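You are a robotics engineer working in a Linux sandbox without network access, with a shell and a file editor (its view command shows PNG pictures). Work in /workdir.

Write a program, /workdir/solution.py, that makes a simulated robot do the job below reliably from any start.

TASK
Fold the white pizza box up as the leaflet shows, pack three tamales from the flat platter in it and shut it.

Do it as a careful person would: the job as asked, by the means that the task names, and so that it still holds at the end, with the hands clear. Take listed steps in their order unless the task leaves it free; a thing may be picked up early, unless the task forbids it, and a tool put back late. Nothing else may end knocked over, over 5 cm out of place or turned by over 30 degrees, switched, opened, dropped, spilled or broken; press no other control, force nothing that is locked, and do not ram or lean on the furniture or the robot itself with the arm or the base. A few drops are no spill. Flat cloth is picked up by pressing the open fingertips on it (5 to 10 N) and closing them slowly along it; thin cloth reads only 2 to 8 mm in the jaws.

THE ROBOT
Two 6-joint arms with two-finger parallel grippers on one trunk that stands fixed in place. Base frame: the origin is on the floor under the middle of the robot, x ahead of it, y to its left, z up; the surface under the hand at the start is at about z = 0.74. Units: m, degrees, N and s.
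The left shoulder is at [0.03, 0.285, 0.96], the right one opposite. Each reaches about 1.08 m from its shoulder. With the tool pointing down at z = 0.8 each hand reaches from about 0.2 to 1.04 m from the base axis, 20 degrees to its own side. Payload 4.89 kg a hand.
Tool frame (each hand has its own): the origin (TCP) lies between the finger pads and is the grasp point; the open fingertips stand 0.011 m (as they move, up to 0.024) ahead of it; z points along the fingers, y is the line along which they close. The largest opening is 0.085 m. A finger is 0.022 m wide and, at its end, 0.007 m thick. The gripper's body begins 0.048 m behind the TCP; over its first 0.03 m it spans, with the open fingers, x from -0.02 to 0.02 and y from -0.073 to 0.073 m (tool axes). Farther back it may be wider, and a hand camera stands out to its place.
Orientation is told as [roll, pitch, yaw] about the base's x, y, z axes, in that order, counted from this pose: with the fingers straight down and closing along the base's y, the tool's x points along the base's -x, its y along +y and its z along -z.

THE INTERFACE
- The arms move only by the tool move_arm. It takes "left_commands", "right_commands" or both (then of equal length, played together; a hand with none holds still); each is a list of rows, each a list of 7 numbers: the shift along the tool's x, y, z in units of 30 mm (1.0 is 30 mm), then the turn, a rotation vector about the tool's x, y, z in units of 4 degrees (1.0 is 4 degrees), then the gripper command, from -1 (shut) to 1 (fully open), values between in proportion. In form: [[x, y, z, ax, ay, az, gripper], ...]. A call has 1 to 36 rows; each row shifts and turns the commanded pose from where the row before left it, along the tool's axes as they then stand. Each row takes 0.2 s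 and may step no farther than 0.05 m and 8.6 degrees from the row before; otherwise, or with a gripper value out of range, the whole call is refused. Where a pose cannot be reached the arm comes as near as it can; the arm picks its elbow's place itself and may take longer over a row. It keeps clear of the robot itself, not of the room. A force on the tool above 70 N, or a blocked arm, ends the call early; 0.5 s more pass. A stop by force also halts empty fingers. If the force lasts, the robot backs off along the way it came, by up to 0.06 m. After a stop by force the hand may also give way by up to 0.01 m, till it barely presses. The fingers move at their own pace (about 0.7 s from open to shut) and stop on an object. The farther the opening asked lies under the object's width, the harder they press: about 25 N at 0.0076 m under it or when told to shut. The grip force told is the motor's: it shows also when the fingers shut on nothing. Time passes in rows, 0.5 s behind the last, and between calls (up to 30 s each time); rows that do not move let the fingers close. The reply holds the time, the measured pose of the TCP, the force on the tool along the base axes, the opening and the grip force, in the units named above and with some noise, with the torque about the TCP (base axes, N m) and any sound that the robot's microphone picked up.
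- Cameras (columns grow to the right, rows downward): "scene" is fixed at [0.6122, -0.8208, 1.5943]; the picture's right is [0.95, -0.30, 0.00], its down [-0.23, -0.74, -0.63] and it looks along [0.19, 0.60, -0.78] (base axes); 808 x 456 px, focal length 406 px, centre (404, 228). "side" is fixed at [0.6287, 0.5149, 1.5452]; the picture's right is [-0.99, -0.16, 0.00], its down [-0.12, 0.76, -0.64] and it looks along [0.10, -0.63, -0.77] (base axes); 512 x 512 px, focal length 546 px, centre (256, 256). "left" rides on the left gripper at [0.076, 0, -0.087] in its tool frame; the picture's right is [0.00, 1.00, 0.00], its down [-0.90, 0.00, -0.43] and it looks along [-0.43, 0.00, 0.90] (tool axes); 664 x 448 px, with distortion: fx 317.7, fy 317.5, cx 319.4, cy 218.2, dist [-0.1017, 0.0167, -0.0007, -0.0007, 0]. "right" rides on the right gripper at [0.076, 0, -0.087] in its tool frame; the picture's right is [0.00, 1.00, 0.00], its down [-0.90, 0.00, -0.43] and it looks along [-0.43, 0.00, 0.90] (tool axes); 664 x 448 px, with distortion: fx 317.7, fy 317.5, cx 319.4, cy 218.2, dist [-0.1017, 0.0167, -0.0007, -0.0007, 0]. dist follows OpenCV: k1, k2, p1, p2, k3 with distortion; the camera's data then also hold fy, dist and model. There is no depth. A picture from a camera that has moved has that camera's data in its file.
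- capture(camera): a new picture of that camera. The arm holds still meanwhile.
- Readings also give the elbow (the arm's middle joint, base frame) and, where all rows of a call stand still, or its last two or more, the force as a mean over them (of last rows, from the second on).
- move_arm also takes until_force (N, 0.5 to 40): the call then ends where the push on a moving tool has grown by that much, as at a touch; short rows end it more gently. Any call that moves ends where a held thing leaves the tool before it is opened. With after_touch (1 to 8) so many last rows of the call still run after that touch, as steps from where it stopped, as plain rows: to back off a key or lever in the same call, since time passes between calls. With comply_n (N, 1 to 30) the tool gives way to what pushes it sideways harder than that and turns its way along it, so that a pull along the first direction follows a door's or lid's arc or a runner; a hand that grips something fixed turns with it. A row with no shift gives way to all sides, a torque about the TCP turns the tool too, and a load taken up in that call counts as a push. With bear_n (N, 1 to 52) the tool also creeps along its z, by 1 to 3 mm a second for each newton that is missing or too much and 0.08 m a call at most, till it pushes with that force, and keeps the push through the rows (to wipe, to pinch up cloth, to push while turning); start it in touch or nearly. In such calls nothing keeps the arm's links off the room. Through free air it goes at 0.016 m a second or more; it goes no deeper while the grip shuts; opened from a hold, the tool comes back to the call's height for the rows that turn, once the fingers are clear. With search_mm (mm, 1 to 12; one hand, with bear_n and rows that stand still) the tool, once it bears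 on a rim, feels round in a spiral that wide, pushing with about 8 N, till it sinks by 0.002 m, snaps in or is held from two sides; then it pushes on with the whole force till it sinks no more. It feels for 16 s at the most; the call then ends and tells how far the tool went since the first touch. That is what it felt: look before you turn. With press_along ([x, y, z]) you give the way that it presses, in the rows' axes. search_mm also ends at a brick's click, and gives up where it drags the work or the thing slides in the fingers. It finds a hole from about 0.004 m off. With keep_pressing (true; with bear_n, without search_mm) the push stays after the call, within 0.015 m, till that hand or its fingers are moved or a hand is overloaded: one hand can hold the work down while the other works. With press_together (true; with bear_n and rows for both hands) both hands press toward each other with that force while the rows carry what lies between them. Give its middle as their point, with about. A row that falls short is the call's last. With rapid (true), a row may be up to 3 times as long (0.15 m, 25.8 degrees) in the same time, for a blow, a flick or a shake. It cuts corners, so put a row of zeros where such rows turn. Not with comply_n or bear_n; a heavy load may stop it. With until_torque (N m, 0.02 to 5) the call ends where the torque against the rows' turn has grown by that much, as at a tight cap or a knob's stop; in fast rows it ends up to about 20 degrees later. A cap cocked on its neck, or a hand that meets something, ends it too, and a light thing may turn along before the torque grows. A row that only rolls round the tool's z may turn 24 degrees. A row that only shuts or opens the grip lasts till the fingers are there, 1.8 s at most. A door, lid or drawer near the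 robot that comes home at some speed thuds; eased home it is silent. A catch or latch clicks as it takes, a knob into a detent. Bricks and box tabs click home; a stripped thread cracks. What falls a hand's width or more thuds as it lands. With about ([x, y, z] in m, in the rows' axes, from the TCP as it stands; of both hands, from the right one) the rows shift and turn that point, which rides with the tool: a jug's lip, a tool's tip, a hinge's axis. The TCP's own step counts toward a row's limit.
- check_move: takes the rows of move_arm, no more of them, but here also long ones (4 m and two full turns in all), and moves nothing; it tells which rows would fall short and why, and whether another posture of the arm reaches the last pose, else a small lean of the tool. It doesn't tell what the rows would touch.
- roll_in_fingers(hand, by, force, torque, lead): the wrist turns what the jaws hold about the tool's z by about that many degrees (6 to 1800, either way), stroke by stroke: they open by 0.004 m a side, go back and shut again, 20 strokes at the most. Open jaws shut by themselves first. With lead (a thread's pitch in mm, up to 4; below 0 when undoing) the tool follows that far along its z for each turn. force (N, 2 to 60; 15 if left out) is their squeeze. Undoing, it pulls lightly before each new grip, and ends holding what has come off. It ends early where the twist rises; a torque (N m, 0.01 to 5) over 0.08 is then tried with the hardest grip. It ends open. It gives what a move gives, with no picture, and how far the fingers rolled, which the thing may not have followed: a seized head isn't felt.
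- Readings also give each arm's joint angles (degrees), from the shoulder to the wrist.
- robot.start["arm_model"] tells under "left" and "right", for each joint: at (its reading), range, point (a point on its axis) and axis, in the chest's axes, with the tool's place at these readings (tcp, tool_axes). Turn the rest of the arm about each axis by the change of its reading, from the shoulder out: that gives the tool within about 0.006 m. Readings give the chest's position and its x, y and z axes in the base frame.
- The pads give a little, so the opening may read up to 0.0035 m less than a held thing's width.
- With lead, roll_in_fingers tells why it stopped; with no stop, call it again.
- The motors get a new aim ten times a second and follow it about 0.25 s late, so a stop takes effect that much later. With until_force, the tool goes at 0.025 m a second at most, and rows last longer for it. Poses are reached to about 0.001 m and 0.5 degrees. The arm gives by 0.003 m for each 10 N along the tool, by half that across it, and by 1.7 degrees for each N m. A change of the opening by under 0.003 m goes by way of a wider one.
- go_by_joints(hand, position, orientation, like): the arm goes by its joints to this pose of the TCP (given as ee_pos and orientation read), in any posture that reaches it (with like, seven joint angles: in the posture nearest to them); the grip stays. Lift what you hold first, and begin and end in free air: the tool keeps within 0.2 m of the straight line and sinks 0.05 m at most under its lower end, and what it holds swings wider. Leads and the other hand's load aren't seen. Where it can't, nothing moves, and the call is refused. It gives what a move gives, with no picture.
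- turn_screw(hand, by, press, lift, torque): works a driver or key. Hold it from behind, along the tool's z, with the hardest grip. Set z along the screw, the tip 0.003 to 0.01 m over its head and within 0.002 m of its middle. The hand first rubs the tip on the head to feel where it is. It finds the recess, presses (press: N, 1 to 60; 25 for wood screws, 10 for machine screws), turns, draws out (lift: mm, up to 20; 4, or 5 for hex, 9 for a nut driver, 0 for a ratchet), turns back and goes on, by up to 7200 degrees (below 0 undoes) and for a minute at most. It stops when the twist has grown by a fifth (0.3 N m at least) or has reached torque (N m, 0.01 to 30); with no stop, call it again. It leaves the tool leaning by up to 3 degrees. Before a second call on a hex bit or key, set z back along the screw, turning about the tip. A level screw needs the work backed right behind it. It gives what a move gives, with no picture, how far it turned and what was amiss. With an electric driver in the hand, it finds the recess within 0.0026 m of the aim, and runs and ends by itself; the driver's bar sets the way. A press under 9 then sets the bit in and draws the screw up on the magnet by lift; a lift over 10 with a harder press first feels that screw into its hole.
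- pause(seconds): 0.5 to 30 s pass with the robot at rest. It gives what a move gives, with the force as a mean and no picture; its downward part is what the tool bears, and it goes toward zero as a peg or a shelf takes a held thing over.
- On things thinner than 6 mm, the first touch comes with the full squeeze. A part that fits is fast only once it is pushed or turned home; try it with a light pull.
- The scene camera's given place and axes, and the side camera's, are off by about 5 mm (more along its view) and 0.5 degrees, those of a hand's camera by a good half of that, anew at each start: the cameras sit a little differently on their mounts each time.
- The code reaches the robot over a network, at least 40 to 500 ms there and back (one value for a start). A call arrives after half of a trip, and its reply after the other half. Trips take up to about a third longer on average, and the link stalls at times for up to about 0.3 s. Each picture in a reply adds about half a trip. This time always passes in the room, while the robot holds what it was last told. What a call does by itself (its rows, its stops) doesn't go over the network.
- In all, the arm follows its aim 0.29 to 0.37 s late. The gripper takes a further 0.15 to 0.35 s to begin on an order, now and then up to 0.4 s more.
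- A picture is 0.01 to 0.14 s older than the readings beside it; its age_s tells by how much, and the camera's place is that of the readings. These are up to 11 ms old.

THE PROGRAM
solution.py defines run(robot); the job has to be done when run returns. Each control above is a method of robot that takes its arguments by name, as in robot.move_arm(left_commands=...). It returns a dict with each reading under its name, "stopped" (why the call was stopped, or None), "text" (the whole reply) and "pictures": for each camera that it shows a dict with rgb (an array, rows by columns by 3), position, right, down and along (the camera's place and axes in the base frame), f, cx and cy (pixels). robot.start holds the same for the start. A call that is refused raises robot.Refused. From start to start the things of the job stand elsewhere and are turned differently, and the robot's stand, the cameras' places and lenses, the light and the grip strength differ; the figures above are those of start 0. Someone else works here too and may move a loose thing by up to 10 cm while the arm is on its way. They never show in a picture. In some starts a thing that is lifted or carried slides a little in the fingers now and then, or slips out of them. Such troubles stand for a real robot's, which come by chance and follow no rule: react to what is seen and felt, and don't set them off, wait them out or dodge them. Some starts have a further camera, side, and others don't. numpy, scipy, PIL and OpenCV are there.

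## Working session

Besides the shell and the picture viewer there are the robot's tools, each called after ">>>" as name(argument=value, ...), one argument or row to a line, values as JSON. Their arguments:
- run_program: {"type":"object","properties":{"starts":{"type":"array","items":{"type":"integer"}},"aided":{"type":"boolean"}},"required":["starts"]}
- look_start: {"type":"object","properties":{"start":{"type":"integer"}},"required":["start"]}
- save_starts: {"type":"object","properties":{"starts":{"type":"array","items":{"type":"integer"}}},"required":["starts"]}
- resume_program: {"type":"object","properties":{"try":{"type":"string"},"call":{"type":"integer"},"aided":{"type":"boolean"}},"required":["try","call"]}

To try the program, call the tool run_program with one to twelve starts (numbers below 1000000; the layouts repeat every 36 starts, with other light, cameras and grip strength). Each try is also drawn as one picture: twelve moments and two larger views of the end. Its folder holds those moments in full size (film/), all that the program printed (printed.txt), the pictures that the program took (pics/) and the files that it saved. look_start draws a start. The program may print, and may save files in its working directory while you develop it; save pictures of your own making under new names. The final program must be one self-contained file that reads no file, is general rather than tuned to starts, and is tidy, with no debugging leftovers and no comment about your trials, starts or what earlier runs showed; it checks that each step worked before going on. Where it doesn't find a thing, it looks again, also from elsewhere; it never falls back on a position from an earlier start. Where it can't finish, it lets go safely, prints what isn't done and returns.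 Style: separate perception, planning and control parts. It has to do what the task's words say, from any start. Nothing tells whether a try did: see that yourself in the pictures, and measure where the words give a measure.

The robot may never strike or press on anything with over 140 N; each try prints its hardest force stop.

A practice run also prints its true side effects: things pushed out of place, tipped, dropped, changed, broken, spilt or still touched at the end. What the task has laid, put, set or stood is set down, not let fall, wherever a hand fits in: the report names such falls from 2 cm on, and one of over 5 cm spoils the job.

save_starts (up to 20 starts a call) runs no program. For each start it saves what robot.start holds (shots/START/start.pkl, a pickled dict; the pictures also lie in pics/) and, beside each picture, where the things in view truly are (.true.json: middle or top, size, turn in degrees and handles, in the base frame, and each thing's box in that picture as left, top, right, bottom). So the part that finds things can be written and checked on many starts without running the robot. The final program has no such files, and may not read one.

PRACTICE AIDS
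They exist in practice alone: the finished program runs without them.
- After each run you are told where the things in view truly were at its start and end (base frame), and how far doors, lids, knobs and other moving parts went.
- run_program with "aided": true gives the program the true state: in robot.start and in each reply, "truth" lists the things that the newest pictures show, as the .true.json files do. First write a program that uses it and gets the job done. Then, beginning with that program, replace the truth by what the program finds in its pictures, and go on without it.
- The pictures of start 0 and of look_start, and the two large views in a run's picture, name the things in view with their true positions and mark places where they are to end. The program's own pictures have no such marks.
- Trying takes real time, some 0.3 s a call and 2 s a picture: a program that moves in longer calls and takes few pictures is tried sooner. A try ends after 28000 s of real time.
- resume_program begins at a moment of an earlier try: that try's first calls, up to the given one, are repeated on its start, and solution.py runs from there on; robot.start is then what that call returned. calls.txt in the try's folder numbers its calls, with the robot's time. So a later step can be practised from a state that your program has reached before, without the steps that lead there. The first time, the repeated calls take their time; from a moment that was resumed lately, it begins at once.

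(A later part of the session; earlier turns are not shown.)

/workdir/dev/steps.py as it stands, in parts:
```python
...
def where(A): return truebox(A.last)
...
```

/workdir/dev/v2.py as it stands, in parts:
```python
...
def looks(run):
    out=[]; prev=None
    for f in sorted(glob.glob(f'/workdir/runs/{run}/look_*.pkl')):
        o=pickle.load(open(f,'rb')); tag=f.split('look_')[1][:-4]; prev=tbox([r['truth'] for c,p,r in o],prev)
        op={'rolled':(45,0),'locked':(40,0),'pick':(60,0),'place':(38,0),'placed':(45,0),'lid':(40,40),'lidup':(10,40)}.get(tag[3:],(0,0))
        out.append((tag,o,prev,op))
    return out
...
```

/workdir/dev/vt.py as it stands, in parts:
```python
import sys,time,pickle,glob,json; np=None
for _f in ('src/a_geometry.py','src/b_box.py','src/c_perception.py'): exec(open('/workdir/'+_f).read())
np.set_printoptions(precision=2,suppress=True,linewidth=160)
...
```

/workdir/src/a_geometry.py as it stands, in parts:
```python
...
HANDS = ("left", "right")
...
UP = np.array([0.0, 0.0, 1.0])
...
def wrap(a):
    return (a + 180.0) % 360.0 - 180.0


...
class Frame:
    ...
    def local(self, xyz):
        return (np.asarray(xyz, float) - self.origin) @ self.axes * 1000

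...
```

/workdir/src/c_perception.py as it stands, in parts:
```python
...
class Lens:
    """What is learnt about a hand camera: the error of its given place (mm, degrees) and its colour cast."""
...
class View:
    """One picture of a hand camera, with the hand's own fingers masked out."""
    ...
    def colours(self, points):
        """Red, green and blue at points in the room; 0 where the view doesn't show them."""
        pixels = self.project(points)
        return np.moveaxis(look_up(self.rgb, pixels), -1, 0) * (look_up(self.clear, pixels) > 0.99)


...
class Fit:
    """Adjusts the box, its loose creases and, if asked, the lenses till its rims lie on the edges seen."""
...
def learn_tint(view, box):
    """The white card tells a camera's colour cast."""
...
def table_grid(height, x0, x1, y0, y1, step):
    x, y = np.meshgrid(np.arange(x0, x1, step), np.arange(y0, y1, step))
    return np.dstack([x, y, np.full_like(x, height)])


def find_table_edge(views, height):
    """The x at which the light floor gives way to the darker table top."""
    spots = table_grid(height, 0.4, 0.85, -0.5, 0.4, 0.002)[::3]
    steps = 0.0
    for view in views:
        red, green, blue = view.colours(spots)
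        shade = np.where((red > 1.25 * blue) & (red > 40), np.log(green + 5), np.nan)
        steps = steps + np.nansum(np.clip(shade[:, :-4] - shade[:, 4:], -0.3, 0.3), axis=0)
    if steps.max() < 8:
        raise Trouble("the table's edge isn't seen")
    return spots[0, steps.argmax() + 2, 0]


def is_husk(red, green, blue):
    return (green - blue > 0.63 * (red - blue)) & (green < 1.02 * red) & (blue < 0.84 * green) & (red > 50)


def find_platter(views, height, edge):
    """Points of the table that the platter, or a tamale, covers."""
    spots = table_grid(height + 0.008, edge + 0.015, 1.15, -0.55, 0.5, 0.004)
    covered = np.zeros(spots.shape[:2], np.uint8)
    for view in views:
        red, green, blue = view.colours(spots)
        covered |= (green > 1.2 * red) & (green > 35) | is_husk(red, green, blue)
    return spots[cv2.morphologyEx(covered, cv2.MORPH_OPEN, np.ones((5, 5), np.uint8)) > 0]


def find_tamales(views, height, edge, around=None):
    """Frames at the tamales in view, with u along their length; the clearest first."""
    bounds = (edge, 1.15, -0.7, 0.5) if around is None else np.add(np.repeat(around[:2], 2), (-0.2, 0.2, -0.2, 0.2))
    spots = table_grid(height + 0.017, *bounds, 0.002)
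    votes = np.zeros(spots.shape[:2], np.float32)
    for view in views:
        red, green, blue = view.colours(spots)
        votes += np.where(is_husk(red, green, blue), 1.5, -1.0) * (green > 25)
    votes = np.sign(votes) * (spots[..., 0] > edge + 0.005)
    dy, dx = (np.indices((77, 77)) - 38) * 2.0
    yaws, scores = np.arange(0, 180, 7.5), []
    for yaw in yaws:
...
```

```bash
cd /workdir; python3 - <<'E'
p='src/c_perception.py'; s=open(p).read()
s=s.replace('''    """Points of the table that the platter, or a tamale, covers."""''','''    """Points of the table at which the platter shows."""''')
s=s.replace("covered |= (green > 1.2 * red) & (green > 35) | is_husk(red, green, blue)","covered |= (green > 1.2 * red) & (green > 35)")
s=s.replace("cv2.MORPH_OPEN, np.ones((5, 5), np.uint8)","cv2.MORPH_OPEN, np.ones((3, 3), np.uint8)")
s=s.replace('''    spots = table_grid(height + 0.017, *bounds, 0.002)''','''    spots = table_grid(height, *bounds, 0.002)''')
s=s.replace('''        red, green, blue = view.colours(spots)
        votes += np.where(is_husk(red, green, blue), 1.5, -1.0) * (green > 25)''','''        low, high = view.colours(spots + UP * 0.012), view.colours(spots + UP * 0.025)
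        votes += np.where(is_husk(*low) & is_husk(*high), 1.5, -1.0) * (np.minimum(low[1], high[1]) > 25)''')
open(p,'w').write(s)
E
cat > dev/v5.py <<'E'
exec(open('/workdir/dev/v2.py').read().split("if __name__")[0])
for run in ('028_start0','028_start36','028_start72','028_start108'):
    L=looks(run); M={h:Lens() for h in HANDS}; mk=lambda l:[View(p,M[c],w) for (c,p,r),w in zip(l[1],l[3])]
    for v in mk(L[1]): learn_tint(v,L[1][2])
    g=Fit(mk(L[0])+mk(L[1]),L[0][2],lenses=M.values(),reaches=(8,5,3,2,1,1))
    for l in L:
        if l[0][3:] not in('pick','placed'): continue
        V=mk(l)[:1]; tr=[t for t in l[1][0][2]['truth'] if t['name']=='tamale']; o=[]
        for t in find_tamales(V,0.74,0.574):
            k=min(tr,key=lambda a:np.hypot(*(t.origin[:2]-a['centre'][:2]))); o.append(np.round([*t.local(k['centre'])[:2],wrap(2*(k['yaw']-t.yaw))/2,t.yaw]).astype(int).tolist())
        print(run,l[0],o)
E
python3 dev/v5.py; python3 dev/v1.py
```

```text
028_start0 22_pick [[-1, 1, 1, 136], [-2, -1, 3, 133], [-19, -1, 4, 127]]
028_start0 24_placed [[-1, -1, 2, -2], [-1, 4, 1, 130], [-3, 3, 1, 135]]
028_start0 25_pick [[-2, 0, 1, 130], [-17, -1, 3, 133]]
028_start0 27_placed [[-1, -1, 1, -1], [-13, -1, 4, 177]]
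028_start0 28_pick [[-2, -2, 2, 134]]
028_start0 30_placed [[0, -1, 1, 0], [-3, 1, 2, -1], [-11, -1, 2, 178]]
028_start36 22_pick [[0, 0, 1, 136], [-1, -2, 3, 133], [-18, -2, 5, 126]]
028_start36 24_placed [[-1, 0, 2, -2], [1, 2, 1, 130], [-10, -1, 2, 134]]
028_start36 25_pick [[0, -1, 1, 130], [-15, -2, 2, 134]]
028_start36 27_placed [[-1, 0, 2, -2], [-13, -1, 3, 177]]
028_start36 28_pick [[-1, -2, 2, 134]]
028_start36 30_placed [[0, 1, 0, 0], [-4, 1, 2, -2], [-11, -1, 2, 178]]
028_start72 22_pick [[0, 0, 2, 135], [0, -1, 3, 133], [-17, -2, 6, 125]]
028_start72 24_placed [[-1, -1, 2, -2], [0, 4, 1, 130], [-7, 3, 2, 134]]
028_start72 25_pick [[-1, 1, 2, 129], [-14, 0, 2, 134]]
028_start72 27_placed [[-2, 0, 1, -1], [-9, -1, 3, 177], [20, 2, -5, 141]]
028_start72 28_pick [[-2, -1, 2, 134]]
028_start72 30_placed [[-1, 0, 1, -1], [-4, 0, 1, -1], [-10, 0, 1, 179]]
028_start108 22_pick [[0, 1, 1, 136], [0, -1, 3, 133], [-16, -1, 5, 126]]
028_start108 24_placed [[-1, 3, 2, 129], [-1, -1, 2, -2], [-1, 2, 0, 136]]
028_start108 25_pick [[0, 0, 1, 130], [-15, -1, 2, 134]]
028_start108 27_placed [[-2, -1, 2, -2], [10, -1, 2, -2]]
028_start108 28_pick [[0, -1, 2, 134]]
028_start108 30_placed [[-1, 0, 0, -1], [-4, 0, 1, -1], [-10, -1, 2, 178]]
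1 [-0.15 -0.35 -0.05] 0.90 0.94 -0.002 [0.99 1.   0.98] [1.04 1.   0.95] [[-1, -1, 0], [-1, 0, 0]] [1.04 0.29 0.02 0.9 ]
2 [-0.32 -0.27  0.1 ] 0.68 0.96 0.002 [1.01 1.   0.95] [0.97 1.   0.97] [[0, -1, 0], [0, 0, 0], [1, 0, 0]] [1.06 0.28 0.02 0.85]
3 [ 0.25  1.61 -0.16] 0.50 0.92 0.002 [1.01 1.   0.98] [0.9  1.   1.04] [[2, -1, 0], [2, 0, 0], [2, -1, 0]] [1.24 0.26 0.02 1.02]
4 [-0.45 -1.04  0.15] 0.79 0.95 0.002 [1.05 1.   0.95] [1.   1.   0.98] [[2, 0, -1], [3, -1, -1], [3, -1, -1]] [1.25 0.31 0.02 0.91]
5 [ 0.72 -0.38 -0.24] 0.51 0.95 -0.002 [0.98 1.   0.97] [1.04 1.   0.93] [[-1, 0, 1], [-2, 0, 2]] [1.22 0.29 0.02 0.74]
6 [0.02 0.83 0.02] 0.72 0.94 0.002 [1.   1.   0.98] [0.93 1.   1.02] [[1, -1, 0], [1, -1, 0], [1, -1, 0]] [1.07 0.28 0.02 0.86]
7 [ 0.48 -0.27  0.19] 0.52 0.94 0.000 [1.02 1.   0.96] [1.09 1.   0.92] [[1, -2, 0], [-1, -2, -1], [-1, -1, 0]] [1.27 0.31 0.02 0.94]
8 [-0.47 -1.06 -0.13] 0.69 0.95 0.002 [0.96 1.   0.99] [1.02 1.   0.98] [[-1, 0, 0], [-2, -1, 0], [-2, -1, 0]] [1.97 0.52 0.03 1.22]
9 [-0.58 -0.44 -0.02] 0.88 0.94 -0.004 [1.04 1.   0.93] [1.03 1.   0.94] [[-1, 1, -1], [-3, 0, 0], [-2, -1, 0]] [1.13 0.28 0.02 1.09]
10 [0.13 0.9  0.02] 0.83 0.94 0.004 [1.01 1.   1.01] [1.   1.   0.99] [[3, 0, 0], [2, 0, 1], [3, 0, 0]] [1.13 0.32 0.02 1.25]
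11 [0.08 0.56 0.  ] 0.77 0.94 0.000 [1.   1.   0.97] [0.99 1.   0.97] [[-2, 0, 0], [-2, 1, 1], [-3, 1, 2]] [1.34 0.36 0.03 1.64]
29 [ 0.55 -0.02  0.18] 0.88 0.93 0.000 [0.98 1.   0.97] [0.99 1.   0.96] [[3, -1, 0], [2, -2, 0], [1, -2, 0]] [1.37 0.39 0.02 1.3 ]
```

```bash
cd /workdir; ls; wc -l src/*.py dev/*.py; nproc
```

```text
__pycache__
dev
last.sh
lg.sh
mk.py
mk.sh
old
pics
runs
shots
solution.py
src
start0
states.txt
summ.py
   106 src/a_geometry.py
   108 src/b_box.py
   324 src/c_perception.py
   261 src/d_planning.py
   130 src/e_control.py
   482 src/f_job.py
   103 dev/base.py
    59 dev/devkit.py
    16 dev/e1.py
     5 dev/e10.py
    11 dev/e11.py
    11 dev/e12.py
    14 dev/e13.py
    14 dev/e14.py
    11 dev/e15.py
    29 dev/e2.py
    33 dev/e3.py
    18 dev/e4.py
    11 dev/e5.py
    11 dev/e6.py
    10 dev/e7.py
    13 dev/e8.py
    12 dev/e9.py
    26 dev/edges.py
    19 dev/geo.py
    73 dev/hook.py
   215 dev/job.py
    10 dev/kin.py
    48 dev/lfull.py
     9 dev/lk.py
     7 dev/lr.py
   186 dev/lsim.py
     8 dev/lt.py
     8 dev/mont.py
    16 dev/rect.py
    75 dev/steps.py
     7 dev/sv.py
     7 dev/t1.py
     2 dev/t2.py
     4 dev/t3.py
     2 dev/t4.py
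    13 dev/t5.py
     4 dev/t6.py
     3 dev/t7.py
     7 dev/t8.py
    18 dev/v1.py
    24 dev/v2.py
    13 dev/v3.py
    18 dev/v4.py
    11 dev/v5.py
    27 dev/vt.py
  2652 total
2
```

```bash
cd /workdir; cat src/a_geometry.py src/b_box.py
```

```text
"""Fold the pizza box, pack three tamales in it and shut it.

Parts: geometry, perception (hand cameras), planning (poses in the box's frame),
control (arm motion) and the job itself.  The box's frame is in mm: u across the
box, v from its front toward the lid, z up from the table.
"""
import re

import cv2
import numpy as np
from scipy.spatial.transform import Rotation

# ======================================================================== geometry

HANDS = ("left", "right")
TOOL_DOWN = np.diag([-1.0, 1.0, -1.0])
UP = np.array([0.0, 0.0, 1.0])
MAX_OPENING, HALF_FINGER, FINGER_THICK = 85.0, 11.0, 7.0
NOMINAL_HEIGHT = 0.74

CARD = 3.0
SIDE_HINGE, SIDE_WIDTH = 86.5, 53.2
END_HINGE, WALL = 91.6, 53.0
EAR_HINGE = 88.1
FRONT_LENGTH = 111.0
LID_HINGE, LID_LENGTH = 144.6, 172.9
WING_HINGE, WING_WIDTH = 82.0, 45.5
FLAP_HINGE, FLAP_WIDTH = 317.5, 45.0
TAMALE = (120.0, 39.0, 23.0)


class Trouble(Exception):
    """A step did not go as planned."""


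def sind(a):
    return np.sin(np.radians(a))


def cosd(a):
    return np.cos(np.radians(a))


def heading(a):
    return np.array([cosd(a), sind(a)])


def wrap(a):
    return (a + 180.0) % 360.0 - 180.0


def unit(v):
    v = np.asarray(v, float)
    return v / np.linalg.norm(v)


def turn(axis, degrees):
    return Rotation.from_rotvec(unit(axis) * np.radians(degrees)).as_matrix()


def tool_axes(z, x):
    z = unit(z)
    x = unit(x - z * (x @ z))
    return np.column_stack([x, np.cross(z, x), z])


def tip_ahead(opening):
    """How far the fingertips stand ahead of the TCP (m) at an opening in mm."""
    return np.sqrt(0.0575 ** 2 - (opening / 2000 - 0.0055) ** 2) - 0.0335


class Frame:
    """A level frame on the table, with coordinates in mm."""

    def __init__(self, origin, yaw):
        self.origin = np.array(origin, float)
        self.yaw = float(yaw)
        self.axes = turn(UP, yaw)

    def point(self, uvz):
        return self.origin + np.asarray(uvz, float) @ self.axes.T / 1000

    def local(self, xyz):
        return (np.asarray(xyz, float) - self.origin) @ self.axes * 1000

    def hand(self, u, v, z, lean=(0, 0), camera=(1, 0), opening=0.0):
        """Pose (TCP, axes, opening) with the middle of the fingertips at u, v, z.

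        The hand leans toward `lean` (degrees along u and v), its camera stands toward `camera`.
        """
        along = np.array([-np.tan(np.radians(lean[0])), -np.tan(np.radians(lean[1])), -1.0])
        axes = tool_axes(self.axes @ along, self.axes @ np.array([*camera, 0.0]))
        return self.point((u, v, z)) - axes[:, 2] * tip_ahead(opening), axes, opening

    def low_hand(self, u, v, z, lean=(0, 0), camera=(1, 0), opening=0.0):
        """Like hand, but with the lowest corner of the fingertips at height z."""
        tilt = np.abs(self.hand(u, v, z, lean, camera)[1][2])
        return self.hand(u, v, z + HALF_FINGER * tilt[0] + (FINGER_THICK + opening / 2) * tilt[1], lean, camera, opening)

    def toward(self, other, share, turn_share=None):
        """The frame that share of the way to another one."""
        return Frame(self.origin + (other.origin - self.origin) * share,
                     self.yaw + wrap(other.yaw - self.yaw) * (share if turn_share is None else turn_share))

    def is_near(self, other, mm, degrees):
        return np.linalg.norm(self.local(other.origin)[:2]) < mm and abs(wrap(other.yaw - self.yaw)) < degrees


# ============================================================== the box as a model

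def _panels():
    """For each panel: its parent, a point on its crease, the axis it folds about and its flat outline."""
    def both_ways(half):
        return half + [(-u, v) for u, v in half[::-1]]

    def strip(u, v0, v1):
        return both_ways([(u, v0), (u, v1)])

    inner = [(83.5, -151.4), (81, -202.6), (65, -202.6), (63, -205), (33, -205), (31, -202.6)]
    ear = [(89.9, EAR_HINGE), (137.8, EAR_HINGE), (137.8, 130), (128, 148), (89.9, 148)]
    wing = [(82, 151.5), (88, 153), (99, 159), (111, 171.2), (120.3, 186.8), (127.5, 201), (127.5, 294), (82, 312)]
    side = [(SIDE_HINGE, -EAR_HINGE), (139.7, -EAR_HINGE), (139.7, EAR_HINGE), (SIDE_HINGE, EAR_HINGE)]
    panels = {
        "floor": (None, (0, 0), (1, 0), strip(SIDE_HINGE, -END_HINGE, END_HINGE)),
        "front": ("floor", (0, -END_HINGE), (-1, 0), strip(87.8, -144.6, -END_HINGE)),
        "top": ("front", (0, -144.6), (-1, 0), strip(84, -151.4, -144.6)),
        "inner": ("top", (0, -151.4), (-1, 0), both_ways(inner)),
        "back": ("floor", (0, END_HINGE), (1, 0), strip(SIDE_HINGE, END_HINGE, LID_HINGE)),
        "lid": ("back", (0, LID_HINGE), (1, 0), strip(82.8, LID_HINGE, FLAP_HINGE)),
        "flap": ("lid", (0, FLAP_HINGE), (1, 0), both_ways([(78.2, FLAP_HINGE), (65.8, FLAP_HINGE + FLAP_WIDTH)])),
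    }
    for s in (1, -1):
        panels["side", s] = ("floor", (s * SIDE_HINGE, 0), (0, -s), [(s * u, v) for u, v in side])
        panels["wing", s] = ("lid", (s * WING_HINGE, 0), (0, -s), [(s * u, v) for u, v in wing])
        for e in (1, -1):
            panels["ear", s, e] = (("side", s), (0, e * EAR_HINGE), (e, 0), [(s * u, e * v) for u, v in ear])
    return panels


PANELS = _panels()
SLOTS = [[(s * 30, -87.3), (s * 66, -87.3), (s * 66, -83), (s * 30, -83)] for s in (1, -1)]


def hangs_on(name, others):
    """Whether a panel is one of the others or is carried by one of them."""
    return name is not None and (name in others or hangs_on(PANELS[name][0], others))


class Blank:
    """The flat card: which panel lies where, and points along the rims of both its faces."""

    CORNER, GRAIN = np.array([-150.0, -215.0]), 0.5

    def __init__(self, spacing=5.0):
        outlines = [np.array(panel[3], float) for panel in PANELS.values()]
        holes = [np.array(slot, float) for slot in SLOTS]
        self.map = np.full((1180, 600), -1, np.int16)
        for number, outline in [*enumerate(outlines), *((-1, hole) for hole in holes)]:
            cv2.fillPoly(self.map, [np.int32(np.round((outline - self.CORNER) / self.GRAIN * 16))], number, shift=4)
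        rims = []
        for number, outline in [*enumerate(outlines), *((0, hole) for hole in holes)]:
            for a, b in zip(outline, np.roll(outline, -1, axis=0)):
                count = int(np.linalg.norm(b - a) / spacing)
                normal = unit([b[1] - a[1], a[0] - b[0]])
                if self.panel_at((a + b) / 2 + 1.2 * normal) == number:
                    normal = -normal
                rims += [(number, *(a + (b - a) * (i + 0.5) / count), z, *normal, 0)
                         for i in range(count) for z in (0.0, CARD)]
        rims = np.array(rims)
        self.panel, self.points, self.outward = rims[:, 0].astype(int), rims[:, 1:4], rims[:, 4:]
        self.facing = np.outer(np.sign(self.points[:, 2] - CARD / 2), UP)
        self.is_cut = self.panel_at((self.points + 1.2 * self.outward)[:, :2]) < 0

    def panel_at(self, uv):
        cell = np.clip(np.round((uv - self.CORNER) / self.GRAIN), 0, [599, 1179]).astype(int)
        return self.map[cell[..., 1], cell[..., 0]]


BLANK = Blank()


class Box:
    """Where the box lies and how far each crease is folded (degrees)."""

    def __init__(self, frame, angles=None):
        self.frame = frame
        self.angles = {**dict.fromkeys(PANELS, 0.0), **(angles or {})}
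        placed = {None: (np.eye(3), np.zeros(3))}
        for name, (parent, crease, axis, _) in PANELS.items():
            fold, pivot = turn((*axis, 0), self.angles[name]), np.array([*crease, CARD / 2])
            axes, offset = placed[parent]
            placed[name] = (axes @ fold, axes @ (pivot - fold @ pivot) + offset)
        self.axes = frame.axes @ np.array([placed[name][0] for name in PANELS])
        self.offsets = frame.point(np.array([placed[name][1] for name in PANELS]))

    def changed(self, du=0.0, dv=0.0, dyaw=0.0, angles=None):
        frame = Frame(self.frame.point((du, dv, 0)), self.frame.yaw + dyaw)
        return Box(frame, {**self.angles, **(angles or {})})

    def directions(self, rim, flat):
        return np.einsum("nij,nj->ni", self.axes[BLANK.panel[rim]], flat[rim])

    def points(self, rim):
        return self.directions(rim, BLANK.points) / 1000 + self.offsets[BLANK.panel[rim]]

    def first_hit(self, eye, targets):
        """The panel that each ray from eye to a target meets first (-1 for none), and how far past the target (mm)."""
        start = np.einsum("pji,pj->pi", self.axes, eye - self.offsets)[:, None] * 1000
        ray = np.einsum("pji,nj->pni", self.axes, targets - eye) * 1000
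        face = np.where(start[..., 2] > CARD / 2, CARD, 0.0)
        along = (face - start[..., 2]) / np.where(np.abs(ray[..., 2]) < 1e-6, 1e-6, ray[..., 2])
        hit = BLANK.panel_at(start[..., :2] + along[..., None] * ray[..., :2]) == np.arange(len(PANELS))[:, None]
        along = np.where(hit & (along > 0), along, np.inf)
        return np.where(hit.any(axis=0), along.argmin(axis=0), -1), (along.min(axis=0) - 1) * np.linalg.norm(ray[0], axis=1)
```

```bash
cd /workdir; cat src/c_perception.py
```

```text
# ====================================================================== perception

def look_up(image, pixels):
    """Interpolated values of an image at an array of pixels; 0 outside of it."""
    flat = pixels.reshape(-1, 2)
    padded = np.zeros((len(flat) // 1000 + 1, 1000, 2), np.float32)
    padded.reshape(-1, 2)[:len(flat)] = flat
    values = cv2.remap(image, padded, None, cv2.INTER_LINEAR)
    return values.reshape(-1, *image.shape[2:])[:len(flat)].reshape(pixels.shape[:-1] + image.shape[2:])


class Lens:
    """What is learnt about a hand camera: the error of its given place (mm, degrees) and its colour cast."""

    def __init__(self):
        self.error, self.tint = np.zeros(6), np.ones(3, np.float32)


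class View:
    """One picture of a hand camera, with the hand's own fingers masked out."""

    def __init__(self, picture, lens, opening):
        self.picture, self.lens, self.opening = picture, lens, opening
        self.rgb = cv2.GaussianBlur(picture["rgb"].astype(np.float32), (0, 0), 0.8) / lens.tint
        rows, columns = np.indices(self.rgb.shape[:2])
        x, y = np.abs(columns - picture["cx"]) / picture["f"], (rows - picture["cy"]) / picture["f"]
        fingers = (y > 0.04) & (x < 0.16 + 0.0045 * opening + 1.9 * np.maximum(0, y - 0.24))
        between = (y < 0.5) & (x < 0.0036 * opening - 0.05)
        self.clear = np.float32(~fingers | between)
        red, green, blue = cv2.split(self.rgb)
        self.paleness = blue - 0.75 * red
        card = (blue > 0.8 * red) & (green < 1.25 * red) & (green > 70)
        wood = (blue < 0.72 * red) & (red > 50)
        self.cardness = (np.float32(card) - wood) * self.clear

    def camera(self, nudge=0.0):
        error = self.lens.error + nudge
        axes = np.column_stack([self.picture[key] for key in ("right", "down", "along")])
        return (self.picture["position"] + axes @ error[:3] / 1000,
                axes @ Rotation.from_rotvec(error[3:], degrees=True).as_matrix())

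    def project(self, points, nudge=0.0):
        eye, axes = self.camera(nudge)
        x, y, z = np.moveaxis((points - eye) @ axes, -1, 0)
        z = np.maximum(z, 1e-3)
        x, y = x / z, y / z
        r = np.minimum(x * x + y * y, 3.0)
        k1, k2, p1, p2, k3 = self.picture.get("dist", (0, 0, 0, 0, 0))
        radial = 1 + r * (k1 + r * (k2 + r * k3))
        x, y = x * radial + 2 * p1 * x * y + p2 * (r + 2 * x * x), y * radial + 2 * p2 * x * y + p1 * (r + 2 * y * y)
        return np.stack([self.picture["cx"] + self.picture["f"] * x,
                         self.picture["cy"] + self.picture.get("fy", self.picture["f"]) * y], axis=-1)

    def colours(self, points):
        """Red, green and blue at points in the room; 0 where the view doesn't show them."""
        pixels = self.project(points)
        return np.moveaxis(look_up(self.rgb, pixels), -1, 0) * (look_up(self.clear, pixels) > 0.99)


class Rims:
    """The places in a view where a white face of the box should end against something brown."""

    def __init__(self, view, box, panels=PANELS, anywhere=False):
        self.view = view
        eye, _ = view.camera()
        rim = np.flatnonzero(np.isin(BLANK.panel, [i for i, name in enumerate(PANELS) if name in panels]))
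        points, facing = box.points(rim), box.directions(rim, BLANK.facing)
        pixels = view.project(points)
        distance = np.linalg.norm(eye - points, axis=1, keepdims=True)
        sight, pixel = (eye - points) / distance, distance / view.picture["f"]
        keep = (np.sum(sight * facing, axis=1) > 0.1) & (anywhere | (look_up(view.clear, pixels) > 0.99))
        rim, points, facing, pixels, sight, pixel = (a[keep] for a in (rim, points, facing, pixels, sight, pixel))
        edgewise = np.cross(box.directions(rim, BLANK.outward), facing)
        across = np.cross(sight, edgewise)
        across /= np.linalg.norm(across, axis=1, keepdims=True)
        cut_width = -np.sum(across * facing, axis=1) * CARD / 1000 / pixel[:, 0] * BLANK.is_cut[rim]
        inside, _ = box.first_hit(eye, points - 1.5 * pixel * across)
        _, beyond = box.first_hit(eye, points + 2.5 * pixel * across)
        keep = (inside == BLANK.panel[rim]) & (np.isinf(beyond) | ((cut_width > 1.5) & (beyond > -1)))
        self.rim, self.points, self.across, self.pixels = rim[keep], points[keep], across[keep], pixels[keep]
        self.is_outline = np.isinf(beyond[keep])
        tangent = view.project(self.points + edgewise[keep] * 0.001) - self.pixels
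        normal = tangent[:, ::-1] * (1, -1) / (np.linalg.norm(tangent, axis=1, keepdims=True) + 1e-9)
        stretch = np.sum(normal * (view.project(self.points + self.across * 0.001) - self.pixels), axis=1)
        self.normals, self.per_mm = normal * np.sign(stretch)[:, None], np.abs(stretch)

    def measure(self, reach):
        """Offsets (pixels) of the edges that the picture shows within `reach` mm, and which rims have one."""
        limit = (reach * self.per_mm + 1.0)[:, None]
        half = int(min(limit.max(initial=0), 40)) + 4
        steps = np.arange(-half, half + 1.0)
        pixels = self.pixels[:, None] + steps[:, None] * self.normals[:, None]
        pale, clear = look_up(self.view.paleness, pixels), look_up(self.view.clear, pixels) > 0.99
        drop = pale[:, :-2] - pale[:, 2:]
        before, middle, after, steps = drop[:, :-2], drop[:, 1:-1], drop[:, 2:], steps[2:-2]
        is_edge = ((middle > 7) & (middle >= before) & (middle > after) & (pale[:, :-4] > 0)
                   & (pale[:, 4:] < 0.5 * pale[:, :-4]) & clear[:, :-4] & clear[:, 4:] & (np.abs(steps) <= limit))
        merit = is_edge * np.minimum(middle, 30) * np.exp(-(steps / limit) ** 2)
        best = np.arange(len(merit)), merit.argmax(axis=1)
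        bend = np.minimum(before[best] - 2 * middle[best] + after[best], -1e-6)
        return steps[best[1]] + np.clip((before[best] - after[best]) / (2 * bend), -1, 1), is_edge[best]


class Fit:
    """Adjusts the box, its loose creases and, if asked, the lenses till its rims lie on the edges seen."""

    LENS_SPREAD = [3.0, 3.0, 3.0, 0.4, 0.4, 0.4]

    def __init__(self, views, box, loose=(), panels=PANELS, lenses=(), reaches=(7, 4, 2, 1)):
        self.views, self.box, self.panels, self.lenses = views, box, panels, list(lenses)
        self.loose = [name for name in loose if name in panels]
        for reach in reaches:
            self._adjust(reach)
        found = np.concatenate([Rims(view, self.box, panels).measure(0.7)[1] for view in views])
        self.found, self.share = found.sum(), found.sum() / (len(found) + 4)

    def _adjust(self, reach):
        box = self.box
        variants = [box.changed(*step) for step in np.eye(3) * 0.1]
        variants += [box.changed(angles={name: box.angles[name] + 0.1}) for name in self.loose]
        slopes, offsets, scales = [], [], []
        for view in self.views:
            rims = Rims(view, box, self.panels)
            offset, found = rims.measure(reach)
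            moved = [view.project(variant.points(rims.rim)) for variant in variants]
            moved += [view.project(rims.points, nudge) if lens is view.lens else rims.pixels
                      for lens in self.lenses for nudge in np.eye(6) * 0.1]
            slope = np.sum((np.array(moved) - rims.pixels) * rims.normals, axis=2).T / 0.1
            glare = np.ones(len(slope))
            slopes.append(np.column_stack([slope, glare])[found])
            offsets.append(offset[found])
            scales.append(np.hypot(0.5, rims.per_mm * np.where(BLANK.is_cut[rims.rim], 0.4, 1.2))[found])
        slope, offset, scale = np.vstack(slopes), np.concatenate(offsets), np.concatenate(scales)
        spread = np.array([8, 8, 4] + [8] * len(self.loose) + self.LENS_SPREAD * len(self.lenses) + [0.4])
        prior = np.concatenate([np.zeros(len(variants)), *(lens.error for lens in self.lenses), [0]])
        step = np.zeros(len(spread))
        for lenience in (3 * reach, reach, 1.5, 1.5):
            weight = 0.2 / (scale ** 2 + ((offset - slope @ step) / lenience) ** 2)
            information = slope.T @ (slope * weight[:, None]) + np.diag(spread ** -2.0)
            step = np.linalg.solve(information, slope.T @ (weight * offset) - prior / spread ** 2)
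        doubt = np.sqrt(np.diag(np.linalg.inv(information)))
        self.doubt = np.linalg.norm(doubt[:3] * (1, 1, 2))
        self.box = box.changed(*step[:3], {name: box.angles[name] + d for name, d in zip(self.loose, step[3:])})
        for i, lens in enumerate(self.lenses):
            lens.error = lens.error + step[len(variants) + 6 * i:][:6]


def search_pose(views, box, panels, reach, swing, step):
    """The pose within `reach` mm and `swing` degrees that has card inside the box's outline and wood outside."""
    line = np.arange(-(reach // step), reach // step + 1) * step
    shifts = np.array([(a, b, 0.0) for a in line for b in line if np.hypot(a, b) <= reach])
    turns = np.linspace(-swing, swing, 2 * int(swing / step * 2.5) + 1)
    moves = box.frame.point(shifts)[:, None]
    scores = -0.02 / step * (np.linalg.norm(shifts, axis=1) + 3 * np.abs(turns)[:, None])
    for view in views:
        rims = Rims(view, box, panels, anywhere=True)
        chosen = np.flatnonzero(rims.is_outline)[::max(1, step // 3)]
        for sign in (1, -1):
            probes = rims.points[chosen] - sign * step / 1000 * rims.across[chosen] - box.frame.origin
            for i, angle in enumerate(turns):
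                scores[i] += sign * look_up(view.cardness, view.project(moves + probes @ turn(UP, angle).T)).sum(axis=1)
    i, j = np.unravel_index(scores.argmax(), scores.shape)
    return box.changed(*shifts[j, :2], turns[i])


def search_angles(views, box, choices):
    """The box folded as the one of the choices says whose panels' rims show best."""
    panels = [name for name in PANELS if hangs_on(name, choices[0])]

    def support(candidate):
        return sum(np.sum(Rims(view, candidate, panels).measure(1.5)[1] - 0.4) for view in views)

    return max([box] + [box.changed(angles=angles) for angles in choices], key=support)


def locate_box(views, box, loose=(), unsure=(), reach=130, swing=36):
    """Fits the box near where it is thought to be.  `unsure` holds lists of the ways in which creases may stand."""
    unknown = {name for choices in unsure for name in choices[0]}
    sure = [name for name in PANELS if not hangs_on(name, unknown)]
    fit = Fit(views, box, loose, sure)
    for searches in ([(16, 4, 4)], [(reach, swing, 18), (24, 6, 6)]):
        if fit.share > 0.8 and fit.doubt < 2:
            break
        start = box
        for search in searches:
            start = search_pose(views, start, sure, *search)
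        fit = max(fit, Fit(views, start, loose, sure), key=lambda f: f.found * f.share)
    if not unsure:
        return fit
    box = fit.box
    for choices in unsure:
        box = search_angles(views, box, choices)
    return Fit(views, box, [name for name in PANELS if name in {*loose, *unknown}], reaches=(3, 2, 1))


def sweep(name, low, high):
    return [{name: angle} for angle in np.arange(low, high, 4.0)]


def learn_tint(view, box):
    """The white card tells a camera's colour cast."""
    spots = box.frame.point([(u, v, CARD) for u in range(-70, 71, 10) for v in range(-190, 350, 10)])
    colours = view.colours(spots).T
    colours = colours[(colours.min(axis=1) > 60) & (colours.max(axis=1) < 245)]
    if len(colours) > 30:
        view.lens.tint = view.lens.tint * np.float32(np.median(colours / colours[:, 1:2], axis=0))


def table_grid(height, x0, x1, y0, y1, step):
    x, y = np.meshgrid(np.arange(x0, x1, step), np.arange(y0, y1, step))
    return np.dstack([x, y, np.full_like(x, height)])


def find_table_edge(views, height):
    """The x at which the light floor gives way to the darker table top."""
    spots = table_grid(height, 0.4, 0.85, -0.5, 0.4, 0.002)[::3]
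    steps = 0.0
    for view in views:
        red, green, blue = view.colours(spots)
        shade = np.where((red > 1.25 * blue) & (red > 40), np.log(green + 5), np.nan)
        steps = steps + np.nansum(np.clip(shade[:, :-4] - shade[:, 4:], -0.3, 0.3), axis=0)
    if steps.max() < 8:
        raise Trouble("the table's edge isn't seen")
    return spots[0, steps.argmax() + 2, 0]


def is_husk(red, green, blue):
    return (green - blue > 0.63 * (red - blue)) & (green < 1.02 * red) & (blue < 0.84 * green) & (red > 50)


def find_platter(views, height, edge):
    """Points of the table at which the platter shows."""
    spots = table_grid(height + 0.008, edge + 0.015, 1.15, -0.55, 0.5, 0.004)
    covered = np.zeros(spots.shape[:2], np.uint8)
    for view in views:
        red, green, blue = view.colours(spots)
        covered |= (green > 1.2 * red) & (green > 35)
    return spots[cv2.morphologyEx(covered, cv2.MORPH_OPEN, np.ones((3, 3), np.uint8)) > 0]


def find_tamales(views, height, edge, around=None):
    """Frames at the tamales in view, with u along their length; the clearest first."""
    bounds = (edge, 1.15, -0.7, 0.5) if around is None else np.add(np.repeat(around[:2], 2), (-0.2, 0.2, -0.2, 0.2))
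    spots = table_grid(height, *bounds, 0.002)
    votes = np.zeros(spots.shape[:2], np.float32)
    for view in views:
        low, high = view.colours(spots + UP * 0.012), view.colours(spots + UP * 0.025)
        votes += np.where(is_husk(*low) & is_husk(*high), 1.5, -1.0) * (np.minimum(low[1], high[1]) > 25)
    votes = np.sign(votes) * (spots[..., 0] > edge + 0.005)
    dy, dx = (np.indices((77, 77)) - 38) * 2.0
    yaws, scores = np.arange(0, 180, 7.5), []
    for yaw in yaws:
        along, across = np.abs(dx * cosd(yaw) + dy * sind(yaw)), np.abs(dy * cosd(yaw) - dx * sind(yaw))
        outside = np.maximum(along - TAMALE[0] / 2, across - TAMALE[1] / 2)
        core, halo = outside < -3, (outside > 3) & (outside < 9)
        scores.append(cv2.filter2D(votes, -1, np.float32(core / core.sum() - halo / halo.sum()) / 2,
                                   borderType=cv2.BORDER_CONSTANT))
    score, best = np.max(scores, axis=0), np.argmax(scores, axis=0)
    found = []
    while score.max() > 0.55:
        peak = np.unravel_index(score.argmax(), score.shape)
        frame = Frame([*spots[peak][:2], height], yaws[best[peak]])
        for _ in range(2):
            husk = frame.local(spots[votes > 0])[:, :2]
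            husk = husk[np.all(np.abs(husk) < np.array(TAMALE[:2]) / 2 + 6, axis=1)]
            (uu, uv), (_, vv) = np.cov(husk.T)
            frame = Frame(frame.point((*husk.mean(axis=0), 0)), frame.yaw + np.degrees(np.arctan2(2 * uv, uu - vv)) / 2)
        found.append(frame)
        score[np.all(np.abs(frame.local(spots)[..., :2]) < (85, 28), axis=-1)] = 0
        score[peak] = 0
    return found


class Eyes:
    """Keeps track of the box, the table and the platter through the hand cameras."""

    def __init__(self, robot, arms):
        self.robot, self.arms = robot, arms
        self.lenses = {hand: Lens() for hand in HANDS}
        self.box = self.edge = self.platter = None
        self.unsure, self.fixed = [], set()

    @property
    def height(self):
        return self.box.frame.origin[2]

    def take(self, hands=HANDS):
        return [View(self.robot.capture(camera=hand)["pictures"][hand], self.lenses[hand], self.arms.opening(hand))
                for hand in hands]

    def discover(self):
        """Finds the flat blank anywhere on the table; returns the views, with their colour cast taken out."""
        self.lenses = {hand: Lens() for hand in HANDS}
        views = self.take()
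        self.box = locate_box(views, Box(Frame([0.8, -0.12, NOMINAL_HEIGHT], 180)), reach=290, swing=180).box
        for view in views:
            learn_tint(view, self.box)
        views = [View(view.picture, view.lens, view.opening) for view in views]
        self.calibrate(views)
        self.edge = find_table_edge(views, self.height)
        self.platter = find_platter(views, self.height, self.edge)
        return views

    def calibrate(self, views, height=None):
        """Learns where the cameras sit from views of the blank at rest."""
        frame = Frame([*self.box.frame.origin[:2], height or self.height], self.box.frame.yaw)
        fit = Fit(views, Box(frame), lenses=self.lenses.values(), reaches=(8, 5, 3, 2, 1, 1))
        if fit.share < 0.8 or fit.found < 100:
            raise Trouble("the views of the flat box don't agree")
        self.box = fit.box

    def expect(self, angles=None, unsure=(), frame=None):
        """Notes what a move should do to the box, and which creases may then stand otherwise."""
        self.box = Box(frame or self.box.frame, {**self.box.angles, **(angles or {})})
        self.unsure = list(unsure)

    def track(self, views, **search):
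        loose = [name for name, angle in self.box.angles.items() if abs(angle) > 5 and name not in self.fixed]
        fit = locate_box(views, self.box, loose, self.unsure, **search)
        if fit.share < 0.5 or fit.doubt > 2.5:
            raise Trouble("the box isn't seen clearly")
        self.box, self.unsure = fit.box, []
```

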